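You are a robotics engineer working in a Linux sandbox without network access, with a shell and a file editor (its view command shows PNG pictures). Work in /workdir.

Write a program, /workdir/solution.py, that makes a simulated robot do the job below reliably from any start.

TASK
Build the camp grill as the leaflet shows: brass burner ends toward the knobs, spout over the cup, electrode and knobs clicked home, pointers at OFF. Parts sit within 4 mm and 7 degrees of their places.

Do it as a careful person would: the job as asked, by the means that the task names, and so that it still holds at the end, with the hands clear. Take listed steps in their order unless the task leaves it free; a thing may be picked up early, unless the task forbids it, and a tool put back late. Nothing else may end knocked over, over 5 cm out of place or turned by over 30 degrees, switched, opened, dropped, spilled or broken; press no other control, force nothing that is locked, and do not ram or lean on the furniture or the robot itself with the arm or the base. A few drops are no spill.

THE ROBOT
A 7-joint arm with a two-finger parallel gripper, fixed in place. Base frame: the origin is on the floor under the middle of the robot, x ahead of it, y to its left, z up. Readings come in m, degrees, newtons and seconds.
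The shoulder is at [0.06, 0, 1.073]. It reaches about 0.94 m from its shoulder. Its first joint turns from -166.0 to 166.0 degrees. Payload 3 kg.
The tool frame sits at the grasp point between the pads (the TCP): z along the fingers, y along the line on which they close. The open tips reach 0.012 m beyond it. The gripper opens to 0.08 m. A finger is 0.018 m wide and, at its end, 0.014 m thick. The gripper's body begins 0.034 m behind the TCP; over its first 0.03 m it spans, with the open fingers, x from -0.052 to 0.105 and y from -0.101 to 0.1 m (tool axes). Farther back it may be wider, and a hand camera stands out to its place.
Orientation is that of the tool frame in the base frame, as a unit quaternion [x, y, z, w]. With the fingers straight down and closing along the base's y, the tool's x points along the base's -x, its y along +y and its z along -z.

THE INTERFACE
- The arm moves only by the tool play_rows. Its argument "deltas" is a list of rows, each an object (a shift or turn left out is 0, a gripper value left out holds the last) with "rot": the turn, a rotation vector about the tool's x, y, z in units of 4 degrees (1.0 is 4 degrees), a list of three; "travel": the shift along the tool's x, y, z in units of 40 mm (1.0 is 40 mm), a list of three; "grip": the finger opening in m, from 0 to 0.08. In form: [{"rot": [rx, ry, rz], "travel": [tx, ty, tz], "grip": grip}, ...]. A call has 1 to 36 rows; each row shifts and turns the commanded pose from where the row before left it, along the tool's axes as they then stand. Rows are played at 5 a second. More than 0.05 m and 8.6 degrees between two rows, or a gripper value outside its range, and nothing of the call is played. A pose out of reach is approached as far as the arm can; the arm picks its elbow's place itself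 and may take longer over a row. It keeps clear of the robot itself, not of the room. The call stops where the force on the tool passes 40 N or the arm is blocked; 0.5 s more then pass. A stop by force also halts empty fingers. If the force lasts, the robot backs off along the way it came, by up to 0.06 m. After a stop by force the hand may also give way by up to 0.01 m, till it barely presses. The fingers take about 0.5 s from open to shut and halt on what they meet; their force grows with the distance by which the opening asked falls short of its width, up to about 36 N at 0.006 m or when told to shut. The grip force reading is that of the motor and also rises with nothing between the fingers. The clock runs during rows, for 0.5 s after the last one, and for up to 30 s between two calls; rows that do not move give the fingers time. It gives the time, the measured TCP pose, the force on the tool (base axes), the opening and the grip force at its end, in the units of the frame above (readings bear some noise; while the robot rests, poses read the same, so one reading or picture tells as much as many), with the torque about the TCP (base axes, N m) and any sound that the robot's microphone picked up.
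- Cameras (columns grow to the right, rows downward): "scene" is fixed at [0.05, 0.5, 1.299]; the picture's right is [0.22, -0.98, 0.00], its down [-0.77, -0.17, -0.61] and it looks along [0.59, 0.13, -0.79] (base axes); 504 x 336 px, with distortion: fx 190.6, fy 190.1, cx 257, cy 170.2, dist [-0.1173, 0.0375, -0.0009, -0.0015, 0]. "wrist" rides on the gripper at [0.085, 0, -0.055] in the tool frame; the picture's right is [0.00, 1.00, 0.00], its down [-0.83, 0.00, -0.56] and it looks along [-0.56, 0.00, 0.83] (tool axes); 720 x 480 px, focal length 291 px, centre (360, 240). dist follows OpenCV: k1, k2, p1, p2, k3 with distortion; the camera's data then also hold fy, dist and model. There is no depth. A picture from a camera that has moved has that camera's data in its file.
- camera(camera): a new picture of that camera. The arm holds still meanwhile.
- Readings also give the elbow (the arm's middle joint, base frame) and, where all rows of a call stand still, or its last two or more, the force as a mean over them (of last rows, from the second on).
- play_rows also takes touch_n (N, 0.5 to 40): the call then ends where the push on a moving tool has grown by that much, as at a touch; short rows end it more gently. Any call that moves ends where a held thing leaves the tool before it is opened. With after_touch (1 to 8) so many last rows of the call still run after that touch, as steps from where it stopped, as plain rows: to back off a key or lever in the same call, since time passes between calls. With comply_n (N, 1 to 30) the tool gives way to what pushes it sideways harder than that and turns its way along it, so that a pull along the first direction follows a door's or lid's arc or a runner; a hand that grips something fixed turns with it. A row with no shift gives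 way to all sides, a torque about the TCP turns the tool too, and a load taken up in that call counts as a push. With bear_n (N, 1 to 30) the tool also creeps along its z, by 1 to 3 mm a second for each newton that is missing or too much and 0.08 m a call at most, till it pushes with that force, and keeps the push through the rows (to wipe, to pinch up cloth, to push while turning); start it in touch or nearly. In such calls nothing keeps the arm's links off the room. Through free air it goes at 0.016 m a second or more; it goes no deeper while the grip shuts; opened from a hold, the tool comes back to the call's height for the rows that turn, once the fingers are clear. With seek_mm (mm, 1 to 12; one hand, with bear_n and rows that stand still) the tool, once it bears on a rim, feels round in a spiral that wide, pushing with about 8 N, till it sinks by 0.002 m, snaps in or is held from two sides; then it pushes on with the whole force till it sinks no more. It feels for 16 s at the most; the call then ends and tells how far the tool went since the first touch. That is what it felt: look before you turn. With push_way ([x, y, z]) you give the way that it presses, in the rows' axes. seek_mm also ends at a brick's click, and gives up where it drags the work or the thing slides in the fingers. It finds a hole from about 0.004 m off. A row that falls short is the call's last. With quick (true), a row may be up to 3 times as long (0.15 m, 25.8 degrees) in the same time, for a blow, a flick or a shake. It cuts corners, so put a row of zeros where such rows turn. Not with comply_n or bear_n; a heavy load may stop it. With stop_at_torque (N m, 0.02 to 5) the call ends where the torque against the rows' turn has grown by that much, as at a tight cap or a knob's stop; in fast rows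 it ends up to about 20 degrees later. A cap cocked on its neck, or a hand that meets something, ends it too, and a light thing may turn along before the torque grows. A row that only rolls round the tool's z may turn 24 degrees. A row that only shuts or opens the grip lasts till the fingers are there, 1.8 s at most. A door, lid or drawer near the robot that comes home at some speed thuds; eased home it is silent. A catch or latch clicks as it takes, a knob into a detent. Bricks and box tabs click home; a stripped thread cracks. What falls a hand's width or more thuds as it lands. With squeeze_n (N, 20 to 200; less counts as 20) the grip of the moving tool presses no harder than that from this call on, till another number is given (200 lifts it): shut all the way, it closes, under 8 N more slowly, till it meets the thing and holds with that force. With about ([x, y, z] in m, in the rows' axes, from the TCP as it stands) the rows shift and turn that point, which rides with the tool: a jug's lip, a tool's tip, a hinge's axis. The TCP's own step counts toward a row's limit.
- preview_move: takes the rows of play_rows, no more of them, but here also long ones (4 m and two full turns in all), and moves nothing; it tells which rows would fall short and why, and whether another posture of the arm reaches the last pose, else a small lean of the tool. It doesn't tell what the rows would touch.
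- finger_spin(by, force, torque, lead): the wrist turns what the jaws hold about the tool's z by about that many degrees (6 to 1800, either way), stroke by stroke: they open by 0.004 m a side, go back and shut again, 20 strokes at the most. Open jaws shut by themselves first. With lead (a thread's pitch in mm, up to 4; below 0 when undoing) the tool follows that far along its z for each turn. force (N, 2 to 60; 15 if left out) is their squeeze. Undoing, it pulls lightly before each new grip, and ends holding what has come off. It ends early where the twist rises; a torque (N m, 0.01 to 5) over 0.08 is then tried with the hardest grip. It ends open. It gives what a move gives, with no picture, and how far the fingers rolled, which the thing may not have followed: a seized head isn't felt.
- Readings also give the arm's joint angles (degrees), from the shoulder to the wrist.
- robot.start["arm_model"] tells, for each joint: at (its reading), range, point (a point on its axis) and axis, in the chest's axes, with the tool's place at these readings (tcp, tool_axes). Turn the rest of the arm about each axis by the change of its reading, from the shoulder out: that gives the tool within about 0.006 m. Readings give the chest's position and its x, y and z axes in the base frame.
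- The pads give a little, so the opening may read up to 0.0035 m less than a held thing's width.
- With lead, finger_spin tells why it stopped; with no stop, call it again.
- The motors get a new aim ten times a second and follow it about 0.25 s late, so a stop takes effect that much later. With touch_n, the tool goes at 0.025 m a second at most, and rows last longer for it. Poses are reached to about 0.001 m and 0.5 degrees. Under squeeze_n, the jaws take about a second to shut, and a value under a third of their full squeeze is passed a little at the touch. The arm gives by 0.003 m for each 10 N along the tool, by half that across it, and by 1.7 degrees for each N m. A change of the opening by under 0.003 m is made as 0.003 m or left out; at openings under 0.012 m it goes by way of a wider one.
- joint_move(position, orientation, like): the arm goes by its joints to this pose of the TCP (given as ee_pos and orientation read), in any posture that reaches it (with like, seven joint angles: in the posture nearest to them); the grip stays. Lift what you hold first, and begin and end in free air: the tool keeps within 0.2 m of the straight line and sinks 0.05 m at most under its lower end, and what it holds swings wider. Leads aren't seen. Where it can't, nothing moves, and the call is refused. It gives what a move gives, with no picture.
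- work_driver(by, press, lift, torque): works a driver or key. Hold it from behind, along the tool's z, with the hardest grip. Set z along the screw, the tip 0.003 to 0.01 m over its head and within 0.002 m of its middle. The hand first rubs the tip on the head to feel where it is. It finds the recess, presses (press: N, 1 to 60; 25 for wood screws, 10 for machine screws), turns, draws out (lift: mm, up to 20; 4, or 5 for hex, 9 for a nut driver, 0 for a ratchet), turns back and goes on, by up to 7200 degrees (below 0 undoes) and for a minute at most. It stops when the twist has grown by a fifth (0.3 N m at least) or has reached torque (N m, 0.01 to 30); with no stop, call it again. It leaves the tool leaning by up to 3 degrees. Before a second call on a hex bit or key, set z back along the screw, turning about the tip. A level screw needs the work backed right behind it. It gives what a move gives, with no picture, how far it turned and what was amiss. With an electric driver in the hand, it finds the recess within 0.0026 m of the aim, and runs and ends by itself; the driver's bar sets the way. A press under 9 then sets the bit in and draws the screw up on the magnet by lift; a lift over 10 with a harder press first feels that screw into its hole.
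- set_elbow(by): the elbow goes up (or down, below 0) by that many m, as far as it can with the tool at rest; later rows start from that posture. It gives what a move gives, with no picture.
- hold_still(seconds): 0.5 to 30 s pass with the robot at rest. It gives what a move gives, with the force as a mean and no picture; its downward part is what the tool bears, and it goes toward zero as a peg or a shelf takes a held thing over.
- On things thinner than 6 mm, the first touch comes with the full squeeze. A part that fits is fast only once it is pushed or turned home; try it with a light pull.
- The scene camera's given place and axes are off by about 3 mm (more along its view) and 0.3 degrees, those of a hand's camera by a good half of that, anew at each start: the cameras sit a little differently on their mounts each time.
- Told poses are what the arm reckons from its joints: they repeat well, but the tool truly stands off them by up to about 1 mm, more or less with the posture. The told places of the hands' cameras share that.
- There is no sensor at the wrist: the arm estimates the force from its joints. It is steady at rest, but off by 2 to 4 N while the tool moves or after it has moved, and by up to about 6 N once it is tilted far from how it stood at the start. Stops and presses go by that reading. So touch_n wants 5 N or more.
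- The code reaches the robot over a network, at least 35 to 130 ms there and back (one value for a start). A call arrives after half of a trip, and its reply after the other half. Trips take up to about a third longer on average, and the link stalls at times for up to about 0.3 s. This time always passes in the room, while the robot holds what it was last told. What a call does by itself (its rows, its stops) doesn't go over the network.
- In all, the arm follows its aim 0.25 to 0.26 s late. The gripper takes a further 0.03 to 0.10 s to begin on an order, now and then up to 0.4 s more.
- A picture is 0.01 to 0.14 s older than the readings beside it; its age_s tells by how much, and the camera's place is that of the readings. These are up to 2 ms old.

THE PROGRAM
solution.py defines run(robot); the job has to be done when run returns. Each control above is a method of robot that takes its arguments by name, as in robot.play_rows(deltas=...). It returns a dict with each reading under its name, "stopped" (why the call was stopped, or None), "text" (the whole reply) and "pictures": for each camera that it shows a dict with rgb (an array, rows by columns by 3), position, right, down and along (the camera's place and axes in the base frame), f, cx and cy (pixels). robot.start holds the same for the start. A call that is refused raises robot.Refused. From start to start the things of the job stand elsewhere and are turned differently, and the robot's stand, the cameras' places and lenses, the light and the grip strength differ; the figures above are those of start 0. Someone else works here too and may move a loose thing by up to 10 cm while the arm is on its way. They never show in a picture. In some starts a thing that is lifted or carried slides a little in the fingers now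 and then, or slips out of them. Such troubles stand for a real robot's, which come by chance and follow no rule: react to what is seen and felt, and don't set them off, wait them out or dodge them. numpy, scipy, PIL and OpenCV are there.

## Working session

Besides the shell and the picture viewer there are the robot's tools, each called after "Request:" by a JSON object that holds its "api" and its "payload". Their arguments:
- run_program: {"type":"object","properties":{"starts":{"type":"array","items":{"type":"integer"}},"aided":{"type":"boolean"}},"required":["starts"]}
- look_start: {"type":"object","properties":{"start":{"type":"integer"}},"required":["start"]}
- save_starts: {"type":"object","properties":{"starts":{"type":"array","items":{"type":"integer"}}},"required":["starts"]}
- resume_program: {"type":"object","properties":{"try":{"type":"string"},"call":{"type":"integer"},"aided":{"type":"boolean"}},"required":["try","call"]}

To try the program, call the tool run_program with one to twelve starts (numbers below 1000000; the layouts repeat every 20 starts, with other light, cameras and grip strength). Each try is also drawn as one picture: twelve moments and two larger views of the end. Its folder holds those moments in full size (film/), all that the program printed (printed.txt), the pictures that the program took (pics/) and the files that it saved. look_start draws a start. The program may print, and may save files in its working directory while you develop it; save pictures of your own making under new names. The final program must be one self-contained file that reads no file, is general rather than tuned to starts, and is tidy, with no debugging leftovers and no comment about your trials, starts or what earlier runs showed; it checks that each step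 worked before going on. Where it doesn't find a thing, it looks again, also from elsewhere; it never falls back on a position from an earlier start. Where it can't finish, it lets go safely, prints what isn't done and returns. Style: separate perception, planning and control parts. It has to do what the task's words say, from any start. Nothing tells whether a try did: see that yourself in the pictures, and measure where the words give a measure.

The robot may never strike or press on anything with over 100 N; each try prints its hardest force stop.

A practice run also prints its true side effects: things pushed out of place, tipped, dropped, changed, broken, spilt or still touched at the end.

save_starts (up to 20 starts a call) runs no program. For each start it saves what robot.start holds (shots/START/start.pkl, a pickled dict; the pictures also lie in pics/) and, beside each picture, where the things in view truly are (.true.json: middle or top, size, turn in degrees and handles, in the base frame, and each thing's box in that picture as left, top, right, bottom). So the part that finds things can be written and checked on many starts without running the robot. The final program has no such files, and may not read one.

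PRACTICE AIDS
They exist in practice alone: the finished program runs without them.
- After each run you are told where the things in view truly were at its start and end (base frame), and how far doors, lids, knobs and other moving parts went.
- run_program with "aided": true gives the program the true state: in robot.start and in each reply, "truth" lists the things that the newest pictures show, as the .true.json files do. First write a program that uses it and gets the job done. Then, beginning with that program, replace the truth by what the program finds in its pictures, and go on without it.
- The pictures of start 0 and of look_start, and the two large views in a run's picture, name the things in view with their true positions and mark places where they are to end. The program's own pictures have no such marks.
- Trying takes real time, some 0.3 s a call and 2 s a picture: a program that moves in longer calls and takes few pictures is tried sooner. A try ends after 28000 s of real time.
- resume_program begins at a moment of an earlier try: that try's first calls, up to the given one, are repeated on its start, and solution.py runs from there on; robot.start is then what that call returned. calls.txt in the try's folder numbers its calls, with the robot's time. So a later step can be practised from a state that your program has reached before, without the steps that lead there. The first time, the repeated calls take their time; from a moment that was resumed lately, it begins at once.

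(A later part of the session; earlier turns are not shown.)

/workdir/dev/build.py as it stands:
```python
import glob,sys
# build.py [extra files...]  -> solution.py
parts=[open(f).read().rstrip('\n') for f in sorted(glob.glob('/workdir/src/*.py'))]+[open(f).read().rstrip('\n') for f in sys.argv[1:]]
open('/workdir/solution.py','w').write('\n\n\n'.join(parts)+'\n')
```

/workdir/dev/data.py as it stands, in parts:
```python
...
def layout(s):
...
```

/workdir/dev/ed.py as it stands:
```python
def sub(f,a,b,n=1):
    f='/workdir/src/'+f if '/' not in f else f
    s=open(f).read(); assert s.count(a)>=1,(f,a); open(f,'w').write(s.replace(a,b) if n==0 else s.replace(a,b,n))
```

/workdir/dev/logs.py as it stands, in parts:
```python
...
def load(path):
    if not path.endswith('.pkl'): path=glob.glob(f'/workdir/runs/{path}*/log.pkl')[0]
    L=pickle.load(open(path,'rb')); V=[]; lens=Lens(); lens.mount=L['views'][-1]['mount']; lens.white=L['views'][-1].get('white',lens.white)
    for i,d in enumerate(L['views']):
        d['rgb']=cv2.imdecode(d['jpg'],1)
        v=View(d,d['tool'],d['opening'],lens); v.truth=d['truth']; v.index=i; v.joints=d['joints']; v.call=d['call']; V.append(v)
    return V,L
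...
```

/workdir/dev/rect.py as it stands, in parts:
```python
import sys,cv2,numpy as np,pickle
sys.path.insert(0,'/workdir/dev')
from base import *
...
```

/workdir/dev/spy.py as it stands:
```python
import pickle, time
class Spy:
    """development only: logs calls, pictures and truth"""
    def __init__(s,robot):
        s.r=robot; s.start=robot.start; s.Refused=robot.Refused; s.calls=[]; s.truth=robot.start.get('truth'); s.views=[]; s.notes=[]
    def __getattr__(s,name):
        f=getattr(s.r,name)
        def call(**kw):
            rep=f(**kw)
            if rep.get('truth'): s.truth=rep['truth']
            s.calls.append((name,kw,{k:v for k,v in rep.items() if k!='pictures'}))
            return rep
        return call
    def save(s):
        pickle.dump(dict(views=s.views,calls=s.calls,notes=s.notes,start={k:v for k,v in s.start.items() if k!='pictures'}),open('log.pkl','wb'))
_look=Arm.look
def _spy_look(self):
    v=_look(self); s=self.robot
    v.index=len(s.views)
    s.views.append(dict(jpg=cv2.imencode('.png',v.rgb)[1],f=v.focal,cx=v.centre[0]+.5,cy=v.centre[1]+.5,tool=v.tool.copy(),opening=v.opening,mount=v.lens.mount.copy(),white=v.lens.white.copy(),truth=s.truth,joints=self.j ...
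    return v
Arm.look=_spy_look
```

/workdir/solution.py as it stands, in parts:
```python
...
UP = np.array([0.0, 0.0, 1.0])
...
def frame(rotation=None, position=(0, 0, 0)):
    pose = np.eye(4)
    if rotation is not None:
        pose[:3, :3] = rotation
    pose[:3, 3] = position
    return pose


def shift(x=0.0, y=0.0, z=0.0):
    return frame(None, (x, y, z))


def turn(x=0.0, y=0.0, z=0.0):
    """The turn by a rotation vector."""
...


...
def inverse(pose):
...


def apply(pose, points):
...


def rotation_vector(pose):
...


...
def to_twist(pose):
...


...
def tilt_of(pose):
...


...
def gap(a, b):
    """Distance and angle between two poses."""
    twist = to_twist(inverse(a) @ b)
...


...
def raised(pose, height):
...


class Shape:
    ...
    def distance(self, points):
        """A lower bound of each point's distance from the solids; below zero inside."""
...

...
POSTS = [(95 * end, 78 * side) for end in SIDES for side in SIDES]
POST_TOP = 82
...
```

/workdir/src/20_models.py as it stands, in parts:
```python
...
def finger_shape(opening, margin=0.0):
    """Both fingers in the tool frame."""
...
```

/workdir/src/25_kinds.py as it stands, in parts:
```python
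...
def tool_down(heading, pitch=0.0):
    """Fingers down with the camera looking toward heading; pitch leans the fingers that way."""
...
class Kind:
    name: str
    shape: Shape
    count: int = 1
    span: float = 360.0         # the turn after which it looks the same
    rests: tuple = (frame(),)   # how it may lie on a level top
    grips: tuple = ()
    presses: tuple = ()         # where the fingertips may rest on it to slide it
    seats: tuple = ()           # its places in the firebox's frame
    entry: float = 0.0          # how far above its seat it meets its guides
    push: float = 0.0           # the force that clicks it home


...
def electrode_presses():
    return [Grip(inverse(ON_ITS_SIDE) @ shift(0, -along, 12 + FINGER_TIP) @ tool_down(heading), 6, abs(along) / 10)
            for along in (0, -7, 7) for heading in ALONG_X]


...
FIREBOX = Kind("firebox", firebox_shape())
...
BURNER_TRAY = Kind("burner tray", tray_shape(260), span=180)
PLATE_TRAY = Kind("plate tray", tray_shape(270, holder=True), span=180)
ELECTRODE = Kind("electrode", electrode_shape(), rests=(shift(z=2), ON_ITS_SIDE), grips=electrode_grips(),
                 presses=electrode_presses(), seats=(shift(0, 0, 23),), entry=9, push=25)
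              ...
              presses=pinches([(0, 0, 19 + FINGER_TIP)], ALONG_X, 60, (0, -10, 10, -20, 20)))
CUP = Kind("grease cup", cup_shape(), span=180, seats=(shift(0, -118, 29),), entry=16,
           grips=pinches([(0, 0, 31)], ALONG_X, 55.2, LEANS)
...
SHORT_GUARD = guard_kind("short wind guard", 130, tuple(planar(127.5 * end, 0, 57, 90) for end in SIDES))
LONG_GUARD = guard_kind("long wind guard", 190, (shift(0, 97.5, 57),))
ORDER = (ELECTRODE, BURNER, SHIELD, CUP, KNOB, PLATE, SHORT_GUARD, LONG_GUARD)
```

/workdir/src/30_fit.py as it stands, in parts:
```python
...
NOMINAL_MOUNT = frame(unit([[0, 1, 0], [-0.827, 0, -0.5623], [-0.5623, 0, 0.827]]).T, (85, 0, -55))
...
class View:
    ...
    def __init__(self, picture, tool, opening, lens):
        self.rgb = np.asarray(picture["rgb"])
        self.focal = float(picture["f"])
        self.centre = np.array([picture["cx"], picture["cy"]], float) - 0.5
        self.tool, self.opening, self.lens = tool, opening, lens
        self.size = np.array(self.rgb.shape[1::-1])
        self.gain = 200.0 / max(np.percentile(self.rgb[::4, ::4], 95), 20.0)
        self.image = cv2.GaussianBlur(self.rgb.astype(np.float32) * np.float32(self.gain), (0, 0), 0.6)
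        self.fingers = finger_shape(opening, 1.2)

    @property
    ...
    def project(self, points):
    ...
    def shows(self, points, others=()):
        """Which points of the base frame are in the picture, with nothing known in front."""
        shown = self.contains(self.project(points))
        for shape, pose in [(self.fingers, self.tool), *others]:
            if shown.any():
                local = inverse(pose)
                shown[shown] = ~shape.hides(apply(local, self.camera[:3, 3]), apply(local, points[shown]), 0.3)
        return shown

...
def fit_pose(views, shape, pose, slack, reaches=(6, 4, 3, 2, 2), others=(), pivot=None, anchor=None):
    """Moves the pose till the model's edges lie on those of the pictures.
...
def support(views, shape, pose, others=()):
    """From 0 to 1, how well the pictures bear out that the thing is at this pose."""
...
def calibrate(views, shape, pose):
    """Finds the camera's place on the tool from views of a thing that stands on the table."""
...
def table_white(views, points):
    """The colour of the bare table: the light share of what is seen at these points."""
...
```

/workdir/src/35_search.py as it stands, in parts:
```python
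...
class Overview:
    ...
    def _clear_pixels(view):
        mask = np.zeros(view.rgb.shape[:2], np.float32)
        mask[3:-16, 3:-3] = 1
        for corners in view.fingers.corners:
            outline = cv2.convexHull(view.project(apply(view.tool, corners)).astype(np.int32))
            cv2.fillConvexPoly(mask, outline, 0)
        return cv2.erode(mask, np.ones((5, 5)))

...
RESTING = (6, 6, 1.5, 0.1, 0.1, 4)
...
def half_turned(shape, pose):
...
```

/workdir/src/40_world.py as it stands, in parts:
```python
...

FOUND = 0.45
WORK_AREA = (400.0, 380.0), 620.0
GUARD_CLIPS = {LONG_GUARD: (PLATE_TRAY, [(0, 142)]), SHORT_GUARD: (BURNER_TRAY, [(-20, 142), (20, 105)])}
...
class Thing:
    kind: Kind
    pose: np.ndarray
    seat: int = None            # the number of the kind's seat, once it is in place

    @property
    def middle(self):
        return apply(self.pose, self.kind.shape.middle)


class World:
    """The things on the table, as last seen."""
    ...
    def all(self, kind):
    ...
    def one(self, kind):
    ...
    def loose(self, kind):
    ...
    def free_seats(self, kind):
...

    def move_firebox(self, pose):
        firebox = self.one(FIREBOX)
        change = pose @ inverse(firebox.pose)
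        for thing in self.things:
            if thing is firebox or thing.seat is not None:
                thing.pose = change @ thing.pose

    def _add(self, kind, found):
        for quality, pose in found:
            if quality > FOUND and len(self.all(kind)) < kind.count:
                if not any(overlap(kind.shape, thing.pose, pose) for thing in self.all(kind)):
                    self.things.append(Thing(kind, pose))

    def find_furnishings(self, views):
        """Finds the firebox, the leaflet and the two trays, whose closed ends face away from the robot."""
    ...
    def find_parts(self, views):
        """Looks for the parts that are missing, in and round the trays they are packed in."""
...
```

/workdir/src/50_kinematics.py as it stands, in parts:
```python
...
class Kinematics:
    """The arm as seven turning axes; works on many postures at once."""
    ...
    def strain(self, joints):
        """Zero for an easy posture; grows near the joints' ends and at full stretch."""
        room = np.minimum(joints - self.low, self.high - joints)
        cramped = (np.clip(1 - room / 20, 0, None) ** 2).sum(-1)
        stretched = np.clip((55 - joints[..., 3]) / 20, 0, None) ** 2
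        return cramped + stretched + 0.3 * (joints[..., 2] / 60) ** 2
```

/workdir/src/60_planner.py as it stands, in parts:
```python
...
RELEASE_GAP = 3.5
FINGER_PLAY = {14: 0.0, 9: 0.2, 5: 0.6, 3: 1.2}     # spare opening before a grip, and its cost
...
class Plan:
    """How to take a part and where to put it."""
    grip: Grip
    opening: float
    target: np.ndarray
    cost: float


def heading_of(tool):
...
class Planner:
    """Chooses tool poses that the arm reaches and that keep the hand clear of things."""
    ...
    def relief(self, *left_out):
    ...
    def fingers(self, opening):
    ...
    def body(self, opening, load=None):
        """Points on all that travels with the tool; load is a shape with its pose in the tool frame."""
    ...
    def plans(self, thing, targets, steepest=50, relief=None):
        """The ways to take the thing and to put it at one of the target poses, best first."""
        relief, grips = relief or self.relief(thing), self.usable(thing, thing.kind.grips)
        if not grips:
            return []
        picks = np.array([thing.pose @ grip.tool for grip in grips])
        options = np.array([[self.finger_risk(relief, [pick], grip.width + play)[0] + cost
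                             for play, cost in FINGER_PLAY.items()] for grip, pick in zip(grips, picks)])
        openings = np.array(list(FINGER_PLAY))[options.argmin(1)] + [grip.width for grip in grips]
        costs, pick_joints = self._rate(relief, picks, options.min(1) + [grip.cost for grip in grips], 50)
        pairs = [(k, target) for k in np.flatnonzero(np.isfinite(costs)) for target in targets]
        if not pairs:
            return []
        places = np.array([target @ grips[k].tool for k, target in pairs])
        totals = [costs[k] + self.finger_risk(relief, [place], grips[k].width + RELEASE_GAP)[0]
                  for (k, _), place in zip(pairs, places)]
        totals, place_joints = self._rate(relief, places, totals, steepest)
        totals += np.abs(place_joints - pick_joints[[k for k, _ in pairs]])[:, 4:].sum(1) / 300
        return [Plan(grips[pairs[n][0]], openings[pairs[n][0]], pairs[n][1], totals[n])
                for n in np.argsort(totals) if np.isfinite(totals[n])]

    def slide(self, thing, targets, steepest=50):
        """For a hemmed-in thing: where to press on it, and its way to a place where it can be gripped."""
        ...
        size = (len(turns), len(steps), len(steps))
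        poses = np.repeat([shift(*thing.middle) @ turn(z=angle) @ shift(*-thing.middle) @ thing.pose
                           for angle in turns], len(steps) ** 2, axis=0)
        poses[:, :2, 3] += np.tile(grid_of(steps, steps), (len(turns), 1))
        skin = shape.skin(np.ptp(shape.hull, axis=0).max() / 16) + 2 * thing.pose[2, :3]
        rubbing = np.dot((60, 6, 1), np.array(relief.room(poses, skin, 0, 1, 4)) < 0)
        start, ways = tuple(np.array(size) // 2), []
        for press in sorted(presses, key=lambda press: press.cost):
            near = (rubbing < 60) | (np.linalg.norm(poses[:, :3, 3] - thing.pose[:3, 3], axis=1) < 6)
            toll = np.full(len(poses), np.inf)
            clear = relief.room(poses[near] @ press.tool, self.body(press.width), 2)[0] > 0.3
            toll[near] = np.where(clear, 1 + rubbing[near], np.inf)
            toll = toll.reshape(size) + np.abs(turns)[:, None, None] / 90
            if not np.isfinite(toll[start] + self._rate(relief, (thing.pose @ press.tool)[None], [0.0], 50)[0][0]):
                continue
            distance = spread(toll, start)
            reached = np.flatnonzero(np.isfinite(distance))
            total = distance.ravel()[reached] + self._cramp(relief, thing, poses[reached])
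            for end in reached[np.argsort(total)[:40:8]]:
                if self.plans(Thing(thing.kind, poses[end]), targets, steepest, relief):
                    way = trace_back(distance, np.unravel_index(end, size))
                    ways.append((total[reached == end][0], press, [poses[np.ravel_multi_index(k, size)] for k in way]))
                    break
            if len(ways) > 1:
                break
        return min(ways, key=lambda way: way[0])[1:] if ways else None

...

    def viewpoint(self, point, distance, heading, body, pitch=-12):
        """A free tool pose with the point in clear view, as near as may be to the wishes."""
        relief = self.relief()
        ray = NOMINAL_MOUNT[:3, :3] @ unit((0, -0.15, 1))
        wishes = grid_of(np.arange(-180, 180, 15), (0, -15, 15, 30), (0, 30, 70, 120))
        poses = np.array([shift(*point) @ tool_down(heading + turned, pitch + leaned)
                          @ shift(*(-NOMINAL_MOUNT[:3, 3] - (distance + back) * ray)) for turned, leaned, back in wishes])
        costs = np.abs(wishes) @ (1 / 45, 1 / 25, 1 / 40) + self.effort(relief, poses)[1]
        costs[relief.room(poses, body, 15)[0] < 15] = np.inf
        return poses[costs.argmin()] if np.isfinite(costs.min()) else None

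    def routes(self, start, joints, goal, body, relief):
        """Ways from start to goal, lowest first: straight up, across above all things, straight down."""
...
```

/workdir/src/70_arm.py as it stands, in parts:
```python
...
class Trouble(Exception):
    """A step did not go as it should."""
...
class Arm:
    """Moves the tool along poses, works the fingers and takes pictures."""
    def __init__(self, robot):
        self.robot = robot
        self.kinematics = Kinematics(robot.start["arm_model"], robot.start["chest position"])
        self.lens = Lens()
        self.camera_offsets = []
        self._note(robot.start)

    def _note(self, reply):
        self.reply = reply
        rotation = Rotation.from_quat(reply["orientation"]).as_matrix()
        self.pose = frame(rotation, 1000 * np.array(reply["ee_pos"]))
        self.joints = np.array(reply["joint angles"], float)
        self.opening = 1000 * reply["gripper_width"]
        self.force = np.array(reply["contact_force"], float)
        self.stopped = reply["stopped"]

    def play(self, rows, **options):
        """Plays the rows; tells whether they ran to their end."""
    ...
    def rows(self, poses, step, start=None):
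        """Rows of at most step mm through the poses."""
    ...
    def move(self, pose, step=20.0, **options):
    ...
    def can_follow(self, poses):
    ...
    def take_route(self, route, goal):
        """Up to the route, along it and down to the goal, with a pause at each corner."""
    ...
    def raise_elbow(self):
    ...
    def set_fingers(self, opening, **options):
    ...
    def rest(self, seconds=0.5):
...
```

```bash
cd /workdir; cat >> dev/data.py <<'E'
def layout_full(s):
    W=layout(s)
    def away(p): return p if p[:2,1]@p[:2,3]>0 else p@turn(z=180)
    if not W.one(PLATE_TRAY): W.things.append(Thing(PLATE_TRAY,away(W.one(LONG_GUARD).pose)@shift(0,-142,-4)))
    if not W.one(BURNER_TRAY):
        g=max((away(g.pose) for g in W.all(SHORT_GUARD)),key=lambda p:p[:2,1]@p[:2,3]); W.things.append(Thing(BURNER_TRAY,g@shift(20,-142,-4)))
    return W
E
cat > tmp/t9.py <<'E'
import sys; sys.path.insert(0,'dev')
from data import *
cv2.setNumThreads(1)
st=pickle.load(open('shots/0/start.pkl','rb')); K=Kinematics(st['arm_model'],st['chest position'])
def targets(kind,pose): return [pose@turn(z=a) for a in (range(0,360,30) if kind is ELECTRODE else range(0,360,int(kind.span)))]
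for s in range(int(sys.argv[1]),20,2):
    W=layout_full(s); P=Planner(K,W); t=W.one(ELECTRODE); tr=inverse(W.one(PLATE_TRAY).pose)
    if not t or tilt_of(t.pose)<45: continue
    for flip in (0,1):
        t0=time.time()
        if flip: t.pose=half_turned(t.kind.shape,t.pose)
        tg=[p for x,y in POSTS for p in targets(ELECTRODE,W.one(FIREBOX).pose@shift(x,y,73))]
        pl=P.plans(t,tg,95); o=f'{s} {flip} {apply(tr,t.middle)[:2]} {(tr@t.pose)[:2,2]} '
        if pl: o+='plan %.1f o%.0f'%(pl[0].cost,pl[0].opening)
        else:
            r=P.slide(t,tg,95)
            if r is None: o+='NONE'
            else:
                e=Thing(ELECTRODE,r[1][-1]); pl=P.plans(e,tg,95,P.relief(t))
                o+=f'slide {len(r[1])} -> {apply(tr,e.middle)[:2]} {(tr@e.pose)[:2,2]} %.1f o%.0f'%(pl[0].cost,pl[0].opening)
        print(o,'%.0fs'%(time.time()-t0),flush=True)
E
(python3 tmp/t9.py 0 > tmp/o0 2>&1 & python3 tmp/t9.py 1 > tmp/o1 2>&1; wait); cat tmp/o0 tmp/o1
```

```text
0 0 [   8.49 -145.66] [ 0.92 -0.39] slide 18 -> [   7.07 -110.31] [-0.05 -1.  ] 0.7 o22 3s
0 1 [   8.49 -145.66] [-0.92  0.39] slide 17 -> [   5.66 -111.72] [0.05 1.  ] 0.9 o27 4s
2 0 [  29.86 -153.28] [-0.97  0.22] slide 27 -> [  -0.51 -110.32] [0.22 0.97] 1.2 o27 5s
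2 1 [  29.86 -153.28] [ 0.97 -0.22] plan 1.9 o27 0s
4 0 [   2.83 -131.52] [-0.19 -0.98] NONE 2s
4 1 [   2.83 -131.52] [0.19 0.98] NONE 2s
10 0 [   4.95 -151.45] [-0.93  0.37] slide 6 -> [   2.12 -159.93] [-0.99 -0.14] 1.2 o27 5s
10 1 [   4.95 -151.45] [ 0.93 -0.37] slide 7 -> [   6.36 -135.89] [0.99 0.14] 2.6 o18 2s
14 0 [   5.66 -117.38] [ 0.96 -0.29] plan 1.5 o22 0s
14 1 [   5.66 -117.38] [-0.96  0.29] plan 1.7 o22 0s
16 0 [  16.97 -108.32] [ 0.64 -0.77] plan 0.9 o27 0s
16 1 [  16.97 -108.32] [-0.64  0.77] plan 1.1 o27 0s
1 0 [  10.61 -117.51] [-0.98  0.17] plan 2.7 o27 0s
1 1 [  10.61 -117.51] [ 0.98 -0.17] slide 7 -> [  -3.54 -117.51] [ 0.98 -0.17] 0.9 o22 3s
5 0 [  14.14 -113.97] [0.91 0.42] slide 6 -> [   9.9  -109.73] [0.26 0.97] 1.2 o27 3s
5 1 [  14.14 -113.97] [-0.91 -0.42] slide 6 -> [  15.56 -106.9 ] [-0.26 -0.97] 1.0 o27 3s
7 0 [   2.83 -120.21] [-0.97 -0.22] plan 2.1 o27 0s
7 1 [   2.83 -120.21] [0.97 0.22] slide 5 -> [  -1.41 -115.97] [ 0.96 -0.29] 1.0 o22 3s
9 0 [   8.77 -145.84] [ 0.86 -0.52] NONE 2s
9 1 [   8.77 -145.84] [-0.86  0.52] NONE 2s
11 0 [   2.83 -119.63] [ 0.19 -0.98] slide 6 -> [   7.07 -109.73] [ 0.02 -1.  ] 1.3 o22 3s
11 1 [   2.83 -119.63] [-0.19  0.98] plan 3.2 o18 0s
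15 0 [  34.65 -109.6 ] [0.97 0.22] plan 1.3 o22 0s
15 1 [  34.65 -109.6 ] [-0.97 -0.22] plan 1.9 o22 0s
19 0 [  22.63 -112.56] [0.68 0.73] plan 1.7 o18 0s
19 1 [  22.63 -112.56] [-0.68 -0.73] plan 2.4 o18 0s
```

```bash
cd /workdir; python3 - <<'E'
import sys; sys.path.insert(0,'dev')
from ed import sub
sub('25_kinds.py',"shift(0, -along, 12 + FINGER_TIP) @ tool_down(heading), 6,","shift(0, -along, 12.7 + FINGER_TIP) @ tool_down(heading), 4.5,")
sub('60_planner.py',"self.body(press.width), 2)[0] > 0.3","self.body(press.width), 2)[0] > 0")
sub('60_planner.py',"""        openings = np.array(list(FINGER_PLAY))""","""        options[np.isinf(options[:, -1])] = np.inf
        openings = np.array(list(FINGER_PLAY))""")
sub('60_planner.py',"reached = np.flatnonzero(np.isfinite(distance))","reached = np.flatnonzero(np.isfinite(distance.ravel()) & (rubbing < 6))")
sub('60_planner.py',"(np.linalg.norm(poses[:, :3, 3] - thing.pose[:3, 3], axis=1) < 6)","(np.linalg.norm((poses - thing.pose) @ [*shape.middle, 1], axis=1) < 6)")
E
(python3 tmp/t9.py 0 > tmp/o0 2>&1 & python3 tmp/t9.py 1 > tmp/o1 2>&1; wait); cat tmp/o0 tmp/o1
```

```text
0 0 [   8.49 -145.66] [ 0.92 -0.39] slide 18 -> [   7.07 -110.31] [-0.05 -1.  ] 0.7 o22 3s
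0 1 [   8.49 -145.66] [-0.92  0.39] slide 17 -> [   5.66 -111.72] [0.05 1.  ] 0.9 o27 4s
2 0 [  29.86 -153.28] [-0.97  0.22] slide 27 -> [  -0.51 -110.32] [0.22 0.97] 1.2 o27 3s
2 1 [  29.86 -153.28] [ 0.97 -0.22] slide 29 -> [   6.58 -109.03] [-0.05 -1.  ] 1.2 o27 4s
4 0 [   2.83 -131.52] [-0.19 -0.98] slide 14 -> [   9.9  -104.65] [-0.02 -1.  ] 0.7 o27 4s
4 1 [   2.83 -131.52] [0.19 0.98] slide 11 -> [   2.83 -106.07] [0.19 0.98] 0.9 o27 4s
10 0 [   4.95 -151.45] [-0.93  0.37] slide 17 -> [   0.71 -110.44] [0.21 0.98] 1.3 o27 3s
10 1 [   4.95 -151.45] [ 0.93 -0.37] slide 19 -> [   7.78 -109.02] [-0.03 -1.  ] 1.0 o27 2s
14 0 [   5.66 -117.38] [ 0.96 -0.29] plan 1.5 o22 0s
14 1 [   5.66 -117.38] [-0.96  0.29] plan 1.7 o22 0s
16 0 [  16.97 -108.32] [ 0.64 -0.77] plan 0.9 o27 0s
16 1 [  16.97 -108.32] [-0.64  0.77] plan 1.1 o27 0s
1 0 [  10.61 -117.51] [-0.98  0.17] plan 2.7 o27 0s
1 1 [  10.61 -117.51] [ 0.98 -0.17] slide 7 -> [  -3.54 -117.51] [ 0.98 -0.17] 0.9 o22 2s
5 0 [  14.14 -113.97] [0.91 0.42] slide 6 -> [   9.9  -109.73] [0.26 0.97] 1.2 o27 4s
5 1 [  14.14 -113.97] [-0.91 -0.42] slide 6 -> [  15.56 -104.07] [-0.26 -0.97] 1.0 o27 3s
7 0 [   2.83 -120.21] [-0.97 -0.22] plan 2.1 o27 0s
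7 1 [   2.83 -120.21] [0.97 0.22] slide 5 -> [  -1.41 -115.97] [ 0.96 -0.29] 1.0 o22 3s
9 0 [   8.77 -145.84] [ 0.86 -0.52] slide 20 -> [   2.46 -101.88] [-0.19 -0.98] 0.6 o27 3s
9 1 [   8.77 -145.84] [-0.86  0.52] slide 19 -> [  -1.85 -106.05] [0.19 0.98] 0.9 o27 3s
11 0 [   2.83 -119.63] [ 0.19 -0.98] slide 6 -> [   7.07 -109.73] [ 0.02 -1.  ] 1.3 o22 3s
11 1 [   2.83 -119.63] [-0.19  0.98] plan 3.2 o18 0s
15 0 [  34.65 -109.6 ] [0.97 0.22] plan 1.3 o22 0s
15 1 [  34.65 -109.6 ] [-0.97 -0.22] plan 1.9 o22 0s
19 0 [  22.63 -112.56] [0.68 0.73] plan 1.7 o18 0s
19 1 [  22.63 -112.56] [-0.68 -0.73] plan 2.4 o18 0s
```

```bash
cd /workdir; python3 - <<'E'
import sys; sys.path.insert(0,'dev')
from ed import sub
# view with load
sub('30_fit.py',"        self.fingers = finger_shape(opening, 1.2)\n","        self.riders = [(finger_shape(opening, 1.2), frame())]      # what rides on the tool and hides things\n")
sub('30_fit.py',"for shape, pose in [(self.fingers, self.tool), *others]:","for shape, pose in [*((shape, self.tool @ pose) for shape, pose in self.riders), *others]:")
sub('35_search.py',"""        for corners in view.fingers.corners:
            outline = cv2.convexHull(view.project(apply(view.tool, corners)).astype(np.int32))
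            cv2.fillConvexPoly(mask, outline, 0)
""","""        for shape, pose in view.riders:
            for corners in shape.corners:
                outline = cv2.convexHull(view.project(apply(view.tool @ pose, corners)).astype(np.int32))
                cv2.fillConvexPoly(mask, outline, 0)
""")
sub('40_world.py',"    def _add(self, kind, found):","""    def refit(self, thing, views, reach=8):
        \"\"\"Fits a thing anew near where it was last seen; tells whether it is there.\"\"\"
        shape, others = thing.kind.shape, self.others(thing)
        guesses = [thing.pose]
        if thing.kind.span > 180 and thing.seat is None and thing.kind.grips:
            guesses.append(half_turned(shape, thing.pose))
        slacks = [(STANDING, 0.0)] + [(ASKEW, 0.06)] * bool(thing.kind.grips)
        found = []
        for guess, (slack, doubt) in product(guesses, slacks):
            pose = fit_pose(views, shape, guess, slack, (reach, (reach + 3) / 2, 3, 2, 2), others)
            found.append((support(views, shape, pose, others) - doubt, pose))
        thing.support, pose = max(found, key=lambda entry: entry[0])
        if thing.support > STILL_THERE:
            self.place(thing, pose)
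        return thing.support > STILL_THERE

    def _add(self, kind, found):""")
sub('40_world.py',"""    def move_firebox(self, pose):
        firebox = self.one(FIREBOX)
        change = pose @ inverse(firebox.pose)
        for thing in self.things:
            if thing is firebox or thing.seat is not None:
                thing.pose = change @ thing.pose
""","""    def place(self, thing, pose):
        \"\"\"Notes a thing's new pose; the parts in the firebox go along with it.\"\"\"
        if thing.kind is FIREBOX:
            for part in self.things:
                if part.seat is not None:
                    part.pose = pose @ inverse(thing.pose) @ part.pose
        thing.pose = pose
""")
sub('40_world.py',"FOUND = 0.45\n","FOUND, STILL_THERE = 0.45, 0.35\nSTANDING, ASKEW = (5, 5, 0.3, 0.05, 0.05, 4), (5, 5, 3, 3, 3, 4)\n")
sub('40_world.py',"once it is in place\n","once it is in place\n    support: float = 0.0\n")
open('src/40_world.py','a').write('''

def find_in_hand(view, shape, expected):
    """A held thing's pose in the tool frame, and how well the picture bears it out."""
    def fitted(guess, slack, reaches):
        pose = fit_pose([view], shape, view.tool @ guess, slack, reaches, pivot=view.tool)
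        return support([view], shape, pose), inverse(view.tool) @ pose

    return fitted(expected, (0.7, 0.4, 1.0, 1.0, 1.5, 0.7), (7, 5, 3, 2, 2))
''')
s=open('src/60_planner.py').read()
s=s.replace('''    """How to take a part and where to put it."""
    grip: Grip
    opening: float
    target: np.ndarray
    cost: float
''','''    """How to take a part and which of the targets to put it at, or else the way to slide it free."""
    grip: Grip
    opening: float
    cost: float
    target: int = None
    way: list = None
''')
s=s.replace('''pairs = [(k, target) for k in np.flatnonzero(np.isfinite(costs)) for target in targets]''','''pairs = list(product(np.flatnonzero(np.isfinite(costs)), range(len(targets))))''')
s=s.replace('''[target @ grips[k].tool for k, target in pairs]''','''[targets[target] @ grips[k].tool for k, target in pairs]''')
s=s.replace('''Plan(grips[pairs[n][0]], openings[pairs[n][0]], pairs[n][1], totals[n])''','''Plan(grips[pairs[n][0]], openings[pairs[n][0]], totals[n], pairs[n][1])''')
s=s.replace('''                    ways.append((total[reached == end][0], press, [poses[np.ravel_multi_index(k, size)] for k in way]))
''','''                    way = [inverse(thing.pose) @ poses[np.ravel_multi_index(cell, size)] for cell in way]
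                    ways.append(Plan(press, press.width, total[reached == end][0], way=way))
''')
s=s.replace("return min(ways, key=lambda way: way[0])[1:] if ways else None","return min(ways, key=lambda plan: plan.cost, default=None)")
s=s.replace('''    def viewpoint(''','''    def best_plan(self, thing, targets, steepest):
        """A roomy grip if there is one; else a slide; else any grip."""
        plan = next(iter(self.plans(thing, targets, steepest)), None)
        if plan is None or plan.opening < plan.grip.width + 5:
            return self.slide(thing, targets, steepest) or plan
        return plan

    def viewpoint(''')
open('src/60_planner.py','w').write(s)
sub('70_arm.py','''        self.stopped = reply["stopped"]
''','''        self.stopped = reply["stopped"]
        self.clicks += "click" in reply["text"]
''')
sub('70_arm.py',"        self.camera_offsets = []\n","        self.camera_offsets = []\n        self.clicks = 0\n")
E
cat > src/75_scout.py <<'E'
# ----------------------------------------------------------------------------
# Control: travelling and looking
# ----------------------------------------------------------------------------

SHOULDER = np.array([60.0, 0.0, 0.0])
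SURVEY_SPOTS = ((12, 400), (12, 570), (45, 570), (78, 570), (78, 400), (45, 400))    # bearing, range
SURVEY_HEIGHT = 1080.0


def camera_at(position, heading, pitch):
    """The tool pose that has the camera at this position."""
    return shift(*position) @ tool_down(heading, pitch) @ shift(*-NOMINAL_MOUNT[:3, 3])


def bearing(angle):
    return turn(z=angle)[:3, 0]


class Scout:
    """Takes the tool and its load through free air, and keeps the world up to date."""

    def __init__(self, arm, world, planner):
        self.arm, self.world, self.planner = arm, world, planner
        self.load, self.hold = None, None       # the held thing and its pose in the tool frame

    def body(self):
        return self.planner.body(self.arm.opening, self.load and (self.load.kind.shape, self.hold))

    def travel(self, goal):
        arm = self.arm
        for route in self.planner.routes(arm.pose, arm.joints, goal, self.body(), self.planner.relief()):
            if arm.can_follow([*route, goal]):
                if not arm.take_route(route, goal) or gap(arm.pose, goal)[0] > 10:
                    raise Trouble("the arm was stopped on its way")
                return
        raise Trouble("the arm found no way")

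    def look(self):
        """A picture; with a load, it also tells how that now sits in the fingers."""
        view = self.arm.look()
        if self.load:
            self.load.support, hold = find_in_hand(view, self.load.kind.shape, self.hold)
            if self.load.support > 0.25:
                self.hold = hold
            view.riders.append((self.load.kind.shape, self.hold))
        return view

    def survey(self):
        """Pictures of the whole table from above."""
        views = []
        for angle, distance in SURVEY_SPOTS:
            pose = camera_at(SHOULDER + distance * bearing(angle) + SURVEY_HEIGHT * UP, angle, -15)
            if self.world.all(FIREBOX):
                self.travel(pose)
            elif not self.arm.move(pose, 35):
                raise Trouble("the arm was stopped on its way")
            views.append(self.look())
        return views

    def get_bearings(self):
        """Finds all things for the first time, and the camera's true place with the firebox's help."""
        arm, world = self.arm, self.world
        arm.set_fingers(80)
        arm.move(raised(arm.pose, max(0, 1050 - arm.pose[2, 3])))
        views = self.survey()
        table = [SHOULDER + distance * bearing(angle) + TABLE_TOP * UP
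                 for angle, distance in grid_of(np.arange(5, 85, 1.5), np.arange(400, 750, 15))]
        arm.lens.white = table_white(views, np.array(table))
        world.find_furnishings(views)
        if not world.all(FIREBOX):
            raise Trouble("the firebox was not found")
        firebox = world.one(FIREBOX)
        close = []
        for heading in (215, 135, 45, -45):
            self.travel(camera_at(firebox.middle - 70 * bearing(heading) + 215 * UP, heading, -12))
            close.append(self.look())
        firebox.pose = calibrate([views[2], views[5], *close], FIREBOX.shape, firebox.pose)
        for thing in world.things:
            if thing is not firebox:
                thing.pose = fit_pose(views, thing.kind.shape, thing.pose, RESTING, others=world.others(thing))
        world.find_parts(views)

    def confirm(self, thing, views):
        if not self.world.refit(thing, views):
            raise Trouble(f"the {thing.kind.name} is not where it was")
E
cat > src/80_hands.py <<'E'
# ----------------------------------------------------------------------------
# Control: taking, sliding and putting
# ----------------------------------------------------------------------------

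class Handler:
    """Takes parts and puts them into the firebox."""

    def __init__(self, scout):
        self.scout = scout
        self.arm, self.world, self.planner = scout.arm, scout.world, scout.planner

    def sink(self, goal, heights, touch=7):
        """Goes down in stages, each of which takes out the error left; stops at a touch."""
        for height in heights:
            way = self.arm.pose[2, 3] - goal[2, 3] - height
            if not self.arm.move(raised(goal, height), np.clip(way / 6, 1.2, 5), touch_n=touch):
                break
        return self.arm.pose[2, 3] - goal[2, 3]

    def rise(self, height):
        self.arm.play(self.arm.rows([raised(self.arm.pose, min(height, 15))], 4)
                      + self.arm.rows([raised(self.arm.pose, height)], 12, raised(self.arm.pose, min(height, 15))))

    def aim_at(self, thing, places, steepest):
        """Looks at the thing from ever closer; ends above it, with the plan for it."""
        views = []
        for height in (100, 35):
            targets = [self.world.one(FIREBOX).pose @ place for place in places]
            plan = self.planner.best_plan(thing, targets, steepest)
            if plan is None:
                raise Trouble(f"the {thing.kind.name} can't be gripped where it lies")
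            self.scout.travel(raised(thing.pose @ plan.grip.tool, height))
            views.append(self.scout.look())
            self.scout.confirm(thing, views)
        if np.any(np.greater(gap(self.arm.pose, raised(thing.pose @ plan.grip.tool, 35)), 8)):
            raise Trouble(f"the {thing.kind.name} lies otherwise than it seemed")
        return plan

    def slide(self, thing, plan):
        """Draws the thing along the plan's way with the fingertips resting on it."""
        arm, press = self.arm, thing.pose @ plan.grip.tool
        arm.set_fingers(plan.opening)
        if abs(self.sink(press, (12, 4, -5), 5)) < 3.5:
            offset = arm.pose[2, 3] - press[2, 3]
            way = [raised(thing.pose @ step @ plan.grip.tool, offset) for step in plan.way[1:]]
            arm.play(arm.rows(way, 6), bear_n=6)
            thing.pose = raised(arm.pose, -offset) @ inverse(plan.grip.tool)
        self.rise(40)
        arm.set_fingers(80)

    def take(self, thing, places, steepest=50):
        """Picks the thing up so that it can go to one of the places; tells to which."""
        arm, scout = self.arm, self.scout
        arm.set_fingers(80)
        for _ in range(3):
            plan = self.aim_at(thing, places, steepest)
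            if plan.way is None:
                break
            self.slide(thing, plan)
        else:
            raise Trouble(f"the {thing.kind.name} did not slide free")
        arm.set_fingers(plan.opening)
        if self.sink(thing.pose @ plan.grip.tool, (14, 6, 0)) > 2:
            raise Trouble(f"the fingers met something beside the {thing.kind.name}")
        arm.set_fingers(0, squeeze_n=thing.kind.squeeze)
        arm.rest()
        if not -4 < arm.opening - plan.grip.width < 2.5:
            raise Trouble(f"the fingers missed the {thing.kind.name}")
        hold = inverse(arm.pose) @ thing.pose
        centred = inverse(plan.grip.tool)
        scout.load, scout.hold = thing, shift(*(hold - centred)[:3, 3] * (1, 0, 1)) @ centred
        self.world.things.remove(thing)
        self.grip = plan.grip
        self.rise(30)
        scout.look()
        return plan.target

    def tool_for(self, place):
        return self.world.one(FIREBOX).pose @ place @ inverse(self.scout.hold)

    def put(self, place, entry, push=0):
        """Brings the held part to a place in the firebox and lets go of it there."""
        arm, scout, firebox = self.arm, self.scout, self.world.one(FIREBOX)
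        thing = scout.load
        scout.travel(raised(self.tool_for(place), max(entry + 40, POST_TOP + 20 - place[2, 3])))
        scout.confirm(firebox, [scout.look()])
        self.sink(self.tool_for(place), (entry + 18, entry + 10))
        self.world.refit(firebox, [scout.look()], 4)
        goal = self.tool_for(place)
        short = self.sink(goal, (entry + 5, entry + 1, 3, -5))
        if push and short < entry - 3:
            arm.play([{}] * 8, bear_n=push)
            short = arm.pose[2, 3] - goal[2, 3]
        self.short = short
        if short > 3.5:
            raise Trouble(f"the {thing.kind.name} did not go in")
        self.release()

    def release(self):
        arm, scout = self.arm, self.scout
        thing, scout.load = scout.load, None
        thing.pose = arm.pose @ scout.hold
        self.world.things.append(thing)
        arm.set_fingers(self.grip.width + RELEASE_GAP + 1.5)
        self.rise(60)
        arm.set_fingers(80)
E
cat > src/90_job.py <<'E'
# ----------------------------------------------------------------------------
# The job
# ----------------------------------------------------------------------------

def turned_alike(kind, pose):
    """The poses at which a part of this kind sits just as well as at this one."""
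    return [pose @ turn(z=angle) for angle in np.arange(0, 360, 30 if kind is ELECTRODE else kind.span)]


class Job:
    def __init__(self, robot):
        self.arm, self.world = Arm(robot), World()
        self.planner = Planner(self.arm.kinematics, self.world)
        self.scout = Scout(self.arm, self.world, self.planner)
        self.handler = Handler(self.scout)

    def stand_up(self, electrode):
        """Stands the lying electrode in a post, where it can be gripped from above."""
        places = [pose for x, y in POSTS for pose in turned_alike(ELECTRODE, shift(x, y, POST_TOP - 9))]
        self.handler.put(places[self.handler.take(electrode, places, 95)], 9)

    def install(self, kind):
        world = self.world
        if not world.loose(kind):
            raise Trouble(f"no {kind.name} was found")
        if kind is ELECTRODE and tilt_of(world.one(kind).pose) > 45:
            self.stand_up(world.one(kind))
        seats, places = zip(*[(seat, pose) for seat in world.free_seats(kind)
                              for pose in turned_alike(kind, kind.seats[seat])])
        targets = [world.one(FIREBOX).pose @ place for place in places]
        thing = min(world.loose(kind), key=lambda thing: min(
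            (plan.cost for plan in self.planner.plans(thing, targets)), default=np.inf))
        choice = self.handler.take(thing, places)
        self.handler.put(places[choice], kind.entry, kind.push)
        thing.seat = seats[choice]
        view = self.scout.look()
        world.refit(world.one(FIREBOX), [view], 4)
        self.scout.confirm(thing, [view])
        distance, angle = gap(thing.pose, world.one(FIREBOX).pose @ places[choice])
        print(f"{kind.name} in place, {distance:.1f} mm and {angle:.1f} degrees off")

    def build(self):
        self.scout.get_bearings()
        for kind in ORDER:
            while self.world.free_seats(kind):
                self.install(kind)


def run(robot):
    Job(robot).build()
E
python3 - <<'E'
import sys; sys.path.insert(0,'/workdir/dev')
from ed import sub
sub('25_kinds.py',"    push: float = 0.0 ","    squeeze: float = 200.0\n    push: float = 0.0 ")
sub('25_kinds.py',"seats=(shift(0, -118, 29),), entry=16,","seats=(shift(0, -118, 29),), entry=16, squeeze=20,")
E
cat > dev/trace.py <<'E'
import traceback
_LOG=[]
def _say(*a):
    _LOG.append(f'[{len(_S.calls)}|v{len(_S.views)-1}] '+' '.join(str(x) for x in a))
np.set_printoptions(precision=1,suppress=True,linewidth=200)
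def _wrap(cls,name,after=None,before=None):
    f=getattr(cls,name)
    def g(self,*a,**k):
        b=before(self,*a,**k) if before else None
        r=f(self,*a,**k)
        if after: after(self,r,b,*a,**k)
        return r
    setattr(cls,name,g)
_wrap(World,'refit',before=lambda s,t,*a,**k:t.pose.copy(),after=lambda s,r,b,t,*a,**k:_say('refit',t.kind.name,'%.2f'%t.support,to_twist(inverse(b)@t.pose),'z%.1f'%t.pose[2,3]))
def _look_after(s,r,b):
    _S.views[-1]['world']=[(t.kind.name,t.pose.copy(),t.seat) for t in s.world.things]
    if s.load:
        _S.views[-1]['load']=(s.load.kind.name,s.hold.copy(),b)
        _say('hold','%.2f'%s.load.support,to_twist(s.hold@inverse(b)),'o%.1f'%s.arm.opening,'F',s.arm.force)
_wrap(Scout,'look',before=lambda s:None if s.hold is None else s.hold.copy(),after=_look_after)
_wrap(Handler,'sink',after=lambda s,r,b,goal,h,*a,**k:_say('sink',h[-1],'err',(s.arm.pose-goal)[:3,3],rotation_vector(inverse(goal)@s.arm.pose),'F',s.arm.force,str(s.arm.stopped)[:30]))
_wrap(Planner,'best_plan',after=lambda s,r,b,t,*a:_say('plan',t.kind.name,r and ('%.1f'%r.cost,r.opening,r.grip.tool[:3,3],'h%.0f'%heading_of(t.pose@r.grip.tool),'p%.0f'%(180-tilt_of(t.pose@r.grip.tool)),r.way and len(r.way))))
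_wrap(Handler,'put',after=lambda s,r,b,*a:_say('put short %.1f'%s.short,'clicks',s.arm.clicks))
_wrap(Scout,'travel',after=lambda s,r,b,*a:_say('q',s.arm.joints.round().astype(int)))
_print=print
def print(*a): _say('>>',*a); _print(*a)
_run=run
def run(robot):
    global _S
    _S=Spy(robot); t0=time.process_time()
    try: _run(_S)
    except Exception: _say(traceback.format_exc()); _print(traceback.format_exc()[-600:])
    finally:
        _say('cpu %.0f'%(time.process_time()-t0)); open('trace.txt','w').write('\n'.join(_LOG)+'\n'); _S.save()
E
python3 dev/build.py dev/spy.py dev/trace.py; python3 -c "import solution"; python3 - <<'E'
import pickle,glob
for f in glob.glob('/workdir/runs/00[68]*/log.pkl'):
    L=pickle.load(open(f,'rb'))
    if isinstance(L,dict):
        for n,kw,r in L['calls']:
            if n=='preview_move': print({k:v for k,v in r.items() if k!='truth'}); break
st=pickle.load(open('/workdir/shots/0/start.pkl','rb')); print(st.keys())
E
grep -h -i -m3 "fall short" runs/*/printed.txt | cut -c1-400
```

```text
dict_keys(['stopped', 'text', 'time', 'ee_pos', 'orientation', 'contact_force', 'ft_torque', 'gripper_width', 'grip_force', 'joint angles', 'elbow', 'chest position', 'chest axes', 'pictures', 'arm_model'])
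{'stopped': None, 'text': 'would fall short: row 1 (row 1: the arm is stretched; short by 0.216 m and 0.0 degrees; no clear posture reaches the last pose from here)', 'would fall short': 'row 1 (row 1: the arm is stretched; short by 0.216 m and 0.0 degrees; no clear posture reaches the last pose from here)', 'truth': [{'name': 'camp grill firebox', 'centre': [0.422, 0.345, 0.781], 'size': [0.326, 
```

Request:
{"api": "run_program", "payload": {"starts": [12], "aided": true}}

```text
start 12: the program ran to its end; ended at 75 s after 46 calls; force stops 0; side effects: none; picture: runs/011_start12/film.png
truly, at the start (base frame, m): camp grill firebox middle [0.314, 0.373, 0.781], turned -45.0 degrees; burner tube middle [0.444, 0.062, 0.752], turned -45.0 degrees; flame shield middle [0.523, 0.141, 0.753], turned -45.0 degrees; burner tube middle [0.48, 0.098, 0.752], turned -45.0 degrees; flame shield middle [0.573, 0.191, 0.753], turned -45.0 degrees; long wind guard middle [0.182, 0.712, 0.778], turned -45.0 degrees; short wind guard middle [0.624, 0.27, 0.778], turned -45.0 degrees; short wind guard middle [0.626, 0.216, 0.778], turned -45.0 degrees; small grease cup middle [0.047, 0.455, 0.762], turned -45.0 degrees; small cooking plate middle [0.089, 0.619, 0.759], turned -45.0 degrees; camp grill knob middle [-0.085, 0.587, 0.758], turned -45.0 degrees; camp grill knob middle [-0.021, 0.544, 0.758], turned 128.0 degrees; white spark electrode middle [-0.001, 0.503, 0.768], turned -45.0 degrees; camp grill leaflet middle [0.487, 0.644, 0.873], turned -41.0 degrees; camp grill plate tray middle [0.081, 0.612, 0.751], turned -45.0 degrees
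truly, at the end (base frame, m): camp grill firebox middle [0.314, 0.373, 0.781], turned -45.0 degrees; burner tube middle [0.444, 0.062, 0.752], turned -45.0 degrees; flame shield middle [0.523, 0.141, 0.753], turned -45.0 degrees; burner tube middle [0.48, 0.098, 0.752], turned -45.0 degrees; flame shield middle [0.573, 0.191, 0.753], turned -45.0 degrees; long wind guard middle [0.182, 0.712, 0.778], turned -45.0 degrees; short wind guard middle [0.624, 0.27, 0.778], turned -45.0 degrees; short wind guard middle [0.626, 0.216, 0.778], turned -45.0 degrees; small grease cup middle [0.047, 0.455, 0.762], turned -45.0 degrees; small cooking plate middle [0.089, 0.619, 0.759], turned -45.0 degrees; camp grill knob middle [-0.085, 0.587, 0.758], turned -45.0 degrees; camp grill knob middle [-0.021, 0.544, 0.758], turned 128.0 degrees; white spark electrode middle [-0.001, 0.503, 0.768], turned -45.0 degrees; camp grill plate tray middle [0.081, 0.612, 0.751], turned -45.0 degrees
lution.py", line 1719, in run
    try: _run(_S)
         ~~~~^^^^
  File "solution.py", line 1662, in run
    Job(robot).build()
    ~~~~~~~~~~~~~~~~^^
  File "solution.py", line 1658, in build
    self.install(kind)
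    ~~~~~~~~~~~~^^^^^^
  File "solution.py", line 1645, in install
    choice = self.handler.take(thing, places)
  File "solution.py", line 1560, in take
    plan = self.aim_at(thing, places, steepest)
  File "solution.py", line 1540, in aim_at
    raise Trouble(f"the {thing.kind.name} lies otherwise than it seemed")
<run_path>.Trouble: the electrode lies otherwise than it seemed
```

```bash
cd /workdir; head -30 runs/011_start12/trace.txt | cut -c1-200; python3 - <<'E'
import pickle
L=pickle.load(open('/workdir/runs/011_start12/log.pkl','rb'))
for n,kw,r in L['calls'][-6:]: print(n,r['text'][:500].replace('\n',' | '))
print([k for k in L['calls'][-3][2]])
E
```

```text
[22|v5] q [  69   -7  -14  154  -16   22 -146]
[26|v6] q [ 62  -3  -4 144 -18  42 -64]
[30|v7] q [ 58   1  -3 137   2  53   9]
[34|v8] q [ 54  -5  -1 148  20  37  82]
[37|v9] plan electrode ('0.0', np.int64(27), array([ 0.,  0., 28.]), 'h-94', 'p0', None)
[40|v9] q [  66   14   30  136  -13   33 -160]
[42|v10] refit electrode 0.80 [ -0.1   0.4   0.1   0.   -0.  180. ] z746.4
[42|v10] plan electrode ('0.0', np.int64(27), array([ 0.,  0., 28.]), 'h-94', 'p0', None)
[44|v10] q [  72   23   22  135  -22   25 -154]
[46|v11] refit electrode 0.77 [ -0.2   0.    0.    0.   -0.  180. ] z746.5
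[46|v11] Traceback (most recent call last):
  File "solution.py", line 1719, in run
    try: _run(_S)
         ~~~~^^^^
  File "solution.py", line 1662, in run
    Job(robot).build()
    ~~~~~~~~~~~~~~~~^^
  File "solution.py", line 1658, in build
    self.install(kind)
    ~~~~~~~~~~~~^^^^^^
  File "solution.py", line 1645, in install
    choice = self.handler.take(thing, places)
  File "solution.py", line 1560, in take
    plan = self.aim_at(thing, places, steepest)
  File "solution.py", line 1540, in aim_at
    raise Trouble(f"the {thing.kind.name} lies otherwise than it seemed")
<run_path>.Trouble: the electrode lies otherwise than it seemed

[46|v11] cpu 17
hold_still time: 71.6 | ee_pos: [-0.0017, 0.5023, 0.8741] | orientation: [0.728, 0.685, -0.001, 0.0] | contact_force: [0.5, 0.5, -0.2] | mean force: [0.42, 0.53, -0.2] | ft_torque: [-0.1, 0.1, -0.06] | gripper_width: 0.0801 | grip_force: 0.1 | joint angles: [65.5, 14.1, 30.4, 136.0, -12.9, 32.6, -160.4] | elbow: [0.0831, 0.1499, 1.3621] | chest position: [-0.0, -0.0002, 1.0728] | chest axes: [[1.0, 0.0, 0.0], [0.0, 1.0, 0.0], [0.0, 0.0, 1.0]]
camera taken
preview_move every row is in reach
play_rows time: 73.6 | ee_pos: [-0.0015, 0.502, 0.8091] | orientation: [0.728, 0.686, 0.001, 0.0] | contact_force: [-1.2, 0.7, -0.9] | ft_torque: [-0.06, -0.13, -0.05] | gripper_width: 0.0801 | grip_force: 0.1 | joint angles: [71.9, 23.4, 22.5, 135.0, -21.6, 24.7, -154.1] | elbow: [0.0909, 0.1949, 1.3331] | joints allow a turn about the tool's z of: [270.0, -80.0] | chest position: [-0.0, -0.0002, 1.0728] | chest axes: [[1.0, 0.0, 0.0], [0.0, 1.0, 0.0], [0.0, 0.0, 1.0]]
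hold_still time: 74.7 | ee_pos: [-0.0014, 0.502, 0.8093] | orientation: [0.728, 0.685, 0.001, 0.0] | contact_force: [-1.2, 0.6, -0.9] | mean force: [-1.2, 0.66, -0.96] | ft_torque: [-0.05, -0.14, -0.05] | gripper_width: 0.0801 | grip_force: 0.1 | joint angles: [71.8, 23.3, 22.5, 135.0, -21.6, 24.7, -154.2] | elbow: [0.0909, 0.1949, 1.3331] | chest position: [-0.0, -0.0002, 1.0728] | chest axes: [[1.0, 0.0, 0.0], [0.0, 1.0, 0.0], [0.0, 0.0, 1.0]]
camera taken
['stopped', 'text', 'time', 'ee_pos', 'orientation', 'contact_force', 'ft_torque', 'gripper_width', 'grip_force', 'joint angles', 'elbow', "joints allow a turn about the tool's z of", 'chest position', 'chest axes', 'truth']
```

```bash
cd /workdir; python3 - <<'E'
import sys; sys.path.insert(0,'/workdir/dev')
from ed import sub
sub('40_world.py',"""        guesses = [thing.pose]
""","""        guesses = [(thing.pose, 0.0)]
""")
sub('40_world.py',"guesses.append(half_turned(shape, thing.pose))","guesses.append((half_turned(shape, thing.pose), 0.02))")
sub('40_world.py',"for guess, (slack, doubt) in product","for (guess, handicap), (slack, doubt) in product")
sub('40_world.py',"others) - doubt, pose))","others) - doubt - handicap, pose))")
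sub('50_kinematics.py',"0.3 * (joints[..., 2] / 60) ** 2","0.3 * (joints[..., 2] / 60) ** 2 + 0.1 * (joints[..., 6] / 180) ** 2")
sub('75_scout.py',"""                    raise Trouble("the arm was stopped on its way")
                return
""","""                    raise Trouble("the arm was stopped on its way")
                if abs(arm.joints[2]) > 20:
                    arm.raise_elbow()
                return
""")
E
python3 dev/build.py dev/spy.py dev/trace.py
```

```text
(no output)
```

Request:
{"api": "run_program", "payload": {"starts": [12], "aided": true}}

```text
start 12: the program ran to its end; ended at 272 s after 199 calls; force stops 0; side effects: none; picture: runs/012_start12/film.png
truly, at the start (base frame, m): camp grill firebox middle [0.314, 0.373, 0.781], turned -45.0 degrees; burner tube middle [0.444, 0.062, 0.752], turned -45.0 degrees; flame shield middle [0.523, 0.141, 0.753], turned -45.0 degrees; burner tube middle [0.48, 0.098, 0.752], turned -45.0 degrees; flame shield middle [0.573, 0.191, 0.753], turned -45.0 degrees; long wind guard middle [0.182, 0.712, 0.778], turned -45.0 degrees; short wind guard middle [0.624, 0.27, 0.778], turned -45.0 degrees; short wind guard middle [0.626, 0.216, 0.778], turned -45.0 degrees; small grease cup middle [0.047, 0.455, 0.762], turned -45.0 degrees; small cooking plate middle [0.089, 0.619, 0.759], turned -45.0 degrees; camp grill knob middle [-0.085, 0.587, 0.758], turned -45.0 degrees; camp grill knob middle [-0.021, 0.544, 0.758], turned 128.0 degrees; white spark electrode middle [-0.001, 0.503, 0.768], turned -45.0 degrees; camp grill leaflet middle [0.487, 0.644, 0.873], turned -41.0 degrees; camp grill plate tray middle [0.081, 0.612, 0.751], turned -45.0 degrees
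truly, at the end (base frame, m): camp grill firebox middle [0.314, 0.373, 0.781], turned -45.0 degrees; burner tube middle [0.276, 0.373, 0.777], turned -45.0 degrees; flame shield middle [0.339, 0.437, 0.801], turned -45.0 degrees; burner tube middle [0.34, 0.437, 0.777], turned -45.0 degrees; flame shield middle [0.575, 0.185, 0.753], turned -45.0 degrees; long wind guard middle [0.182, 0.712, 0.778], turned -45.0 degrees; short wind guard middle [0.623, 0.269, 0.778], turned -45.0 degrees; short wind guard middle [0.625, 0.215, 0.778], turned -45.0 degrees; small grease cup middle [0.047, 0.455, 0.762], turned -45.0 degrees; small cooking plate middle [0.089, 0.619, 0.759], turned -45.0 degrees; camp grill knob middle [-0.085, 0.587, 0.758], turned -45.0 degrees; camp grill knob middle [-0.021, 0.544, 0.758], turned 128.0 degrees; burner tray middle [0.537, 0.155, 0.751], turned -45.0 degrees
electrode in place, 0.9 mm and 2.7 degrees off
burner in place, 1.7 mm and 0.6 degrees off
burner in place, 1.5 mm and 0.4 degrees off
flame shield in place, 0.8 mm and 0.3 degrees off
 run
    Job(robot).build()
    ~~~~~~~~~~~~~~~~^^
  File "solution.py", line 1660, in build
    self.install(kind)
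    ~~~~~~~~~~~~^^^^^^
  File "solution.py", line 1647, in install
    choice = self.handler.take(thing, places)
  File "solution.py", line 1562, in take
    plan = self.aim_at(thing, places, steepest)
  File "solution.py", line 1540, in aim_at
    self.scout.confirm(thing, views)
    ~~~~~~~~~~~~~~~~~~^^^^^^^^^^^^^^
  File "solution.py", line 1504, in confirm
    raise Trouble(f"the {thing.kind.name} is not where it was")
<run_path>.Trouble: the flame shield is not where it was
```

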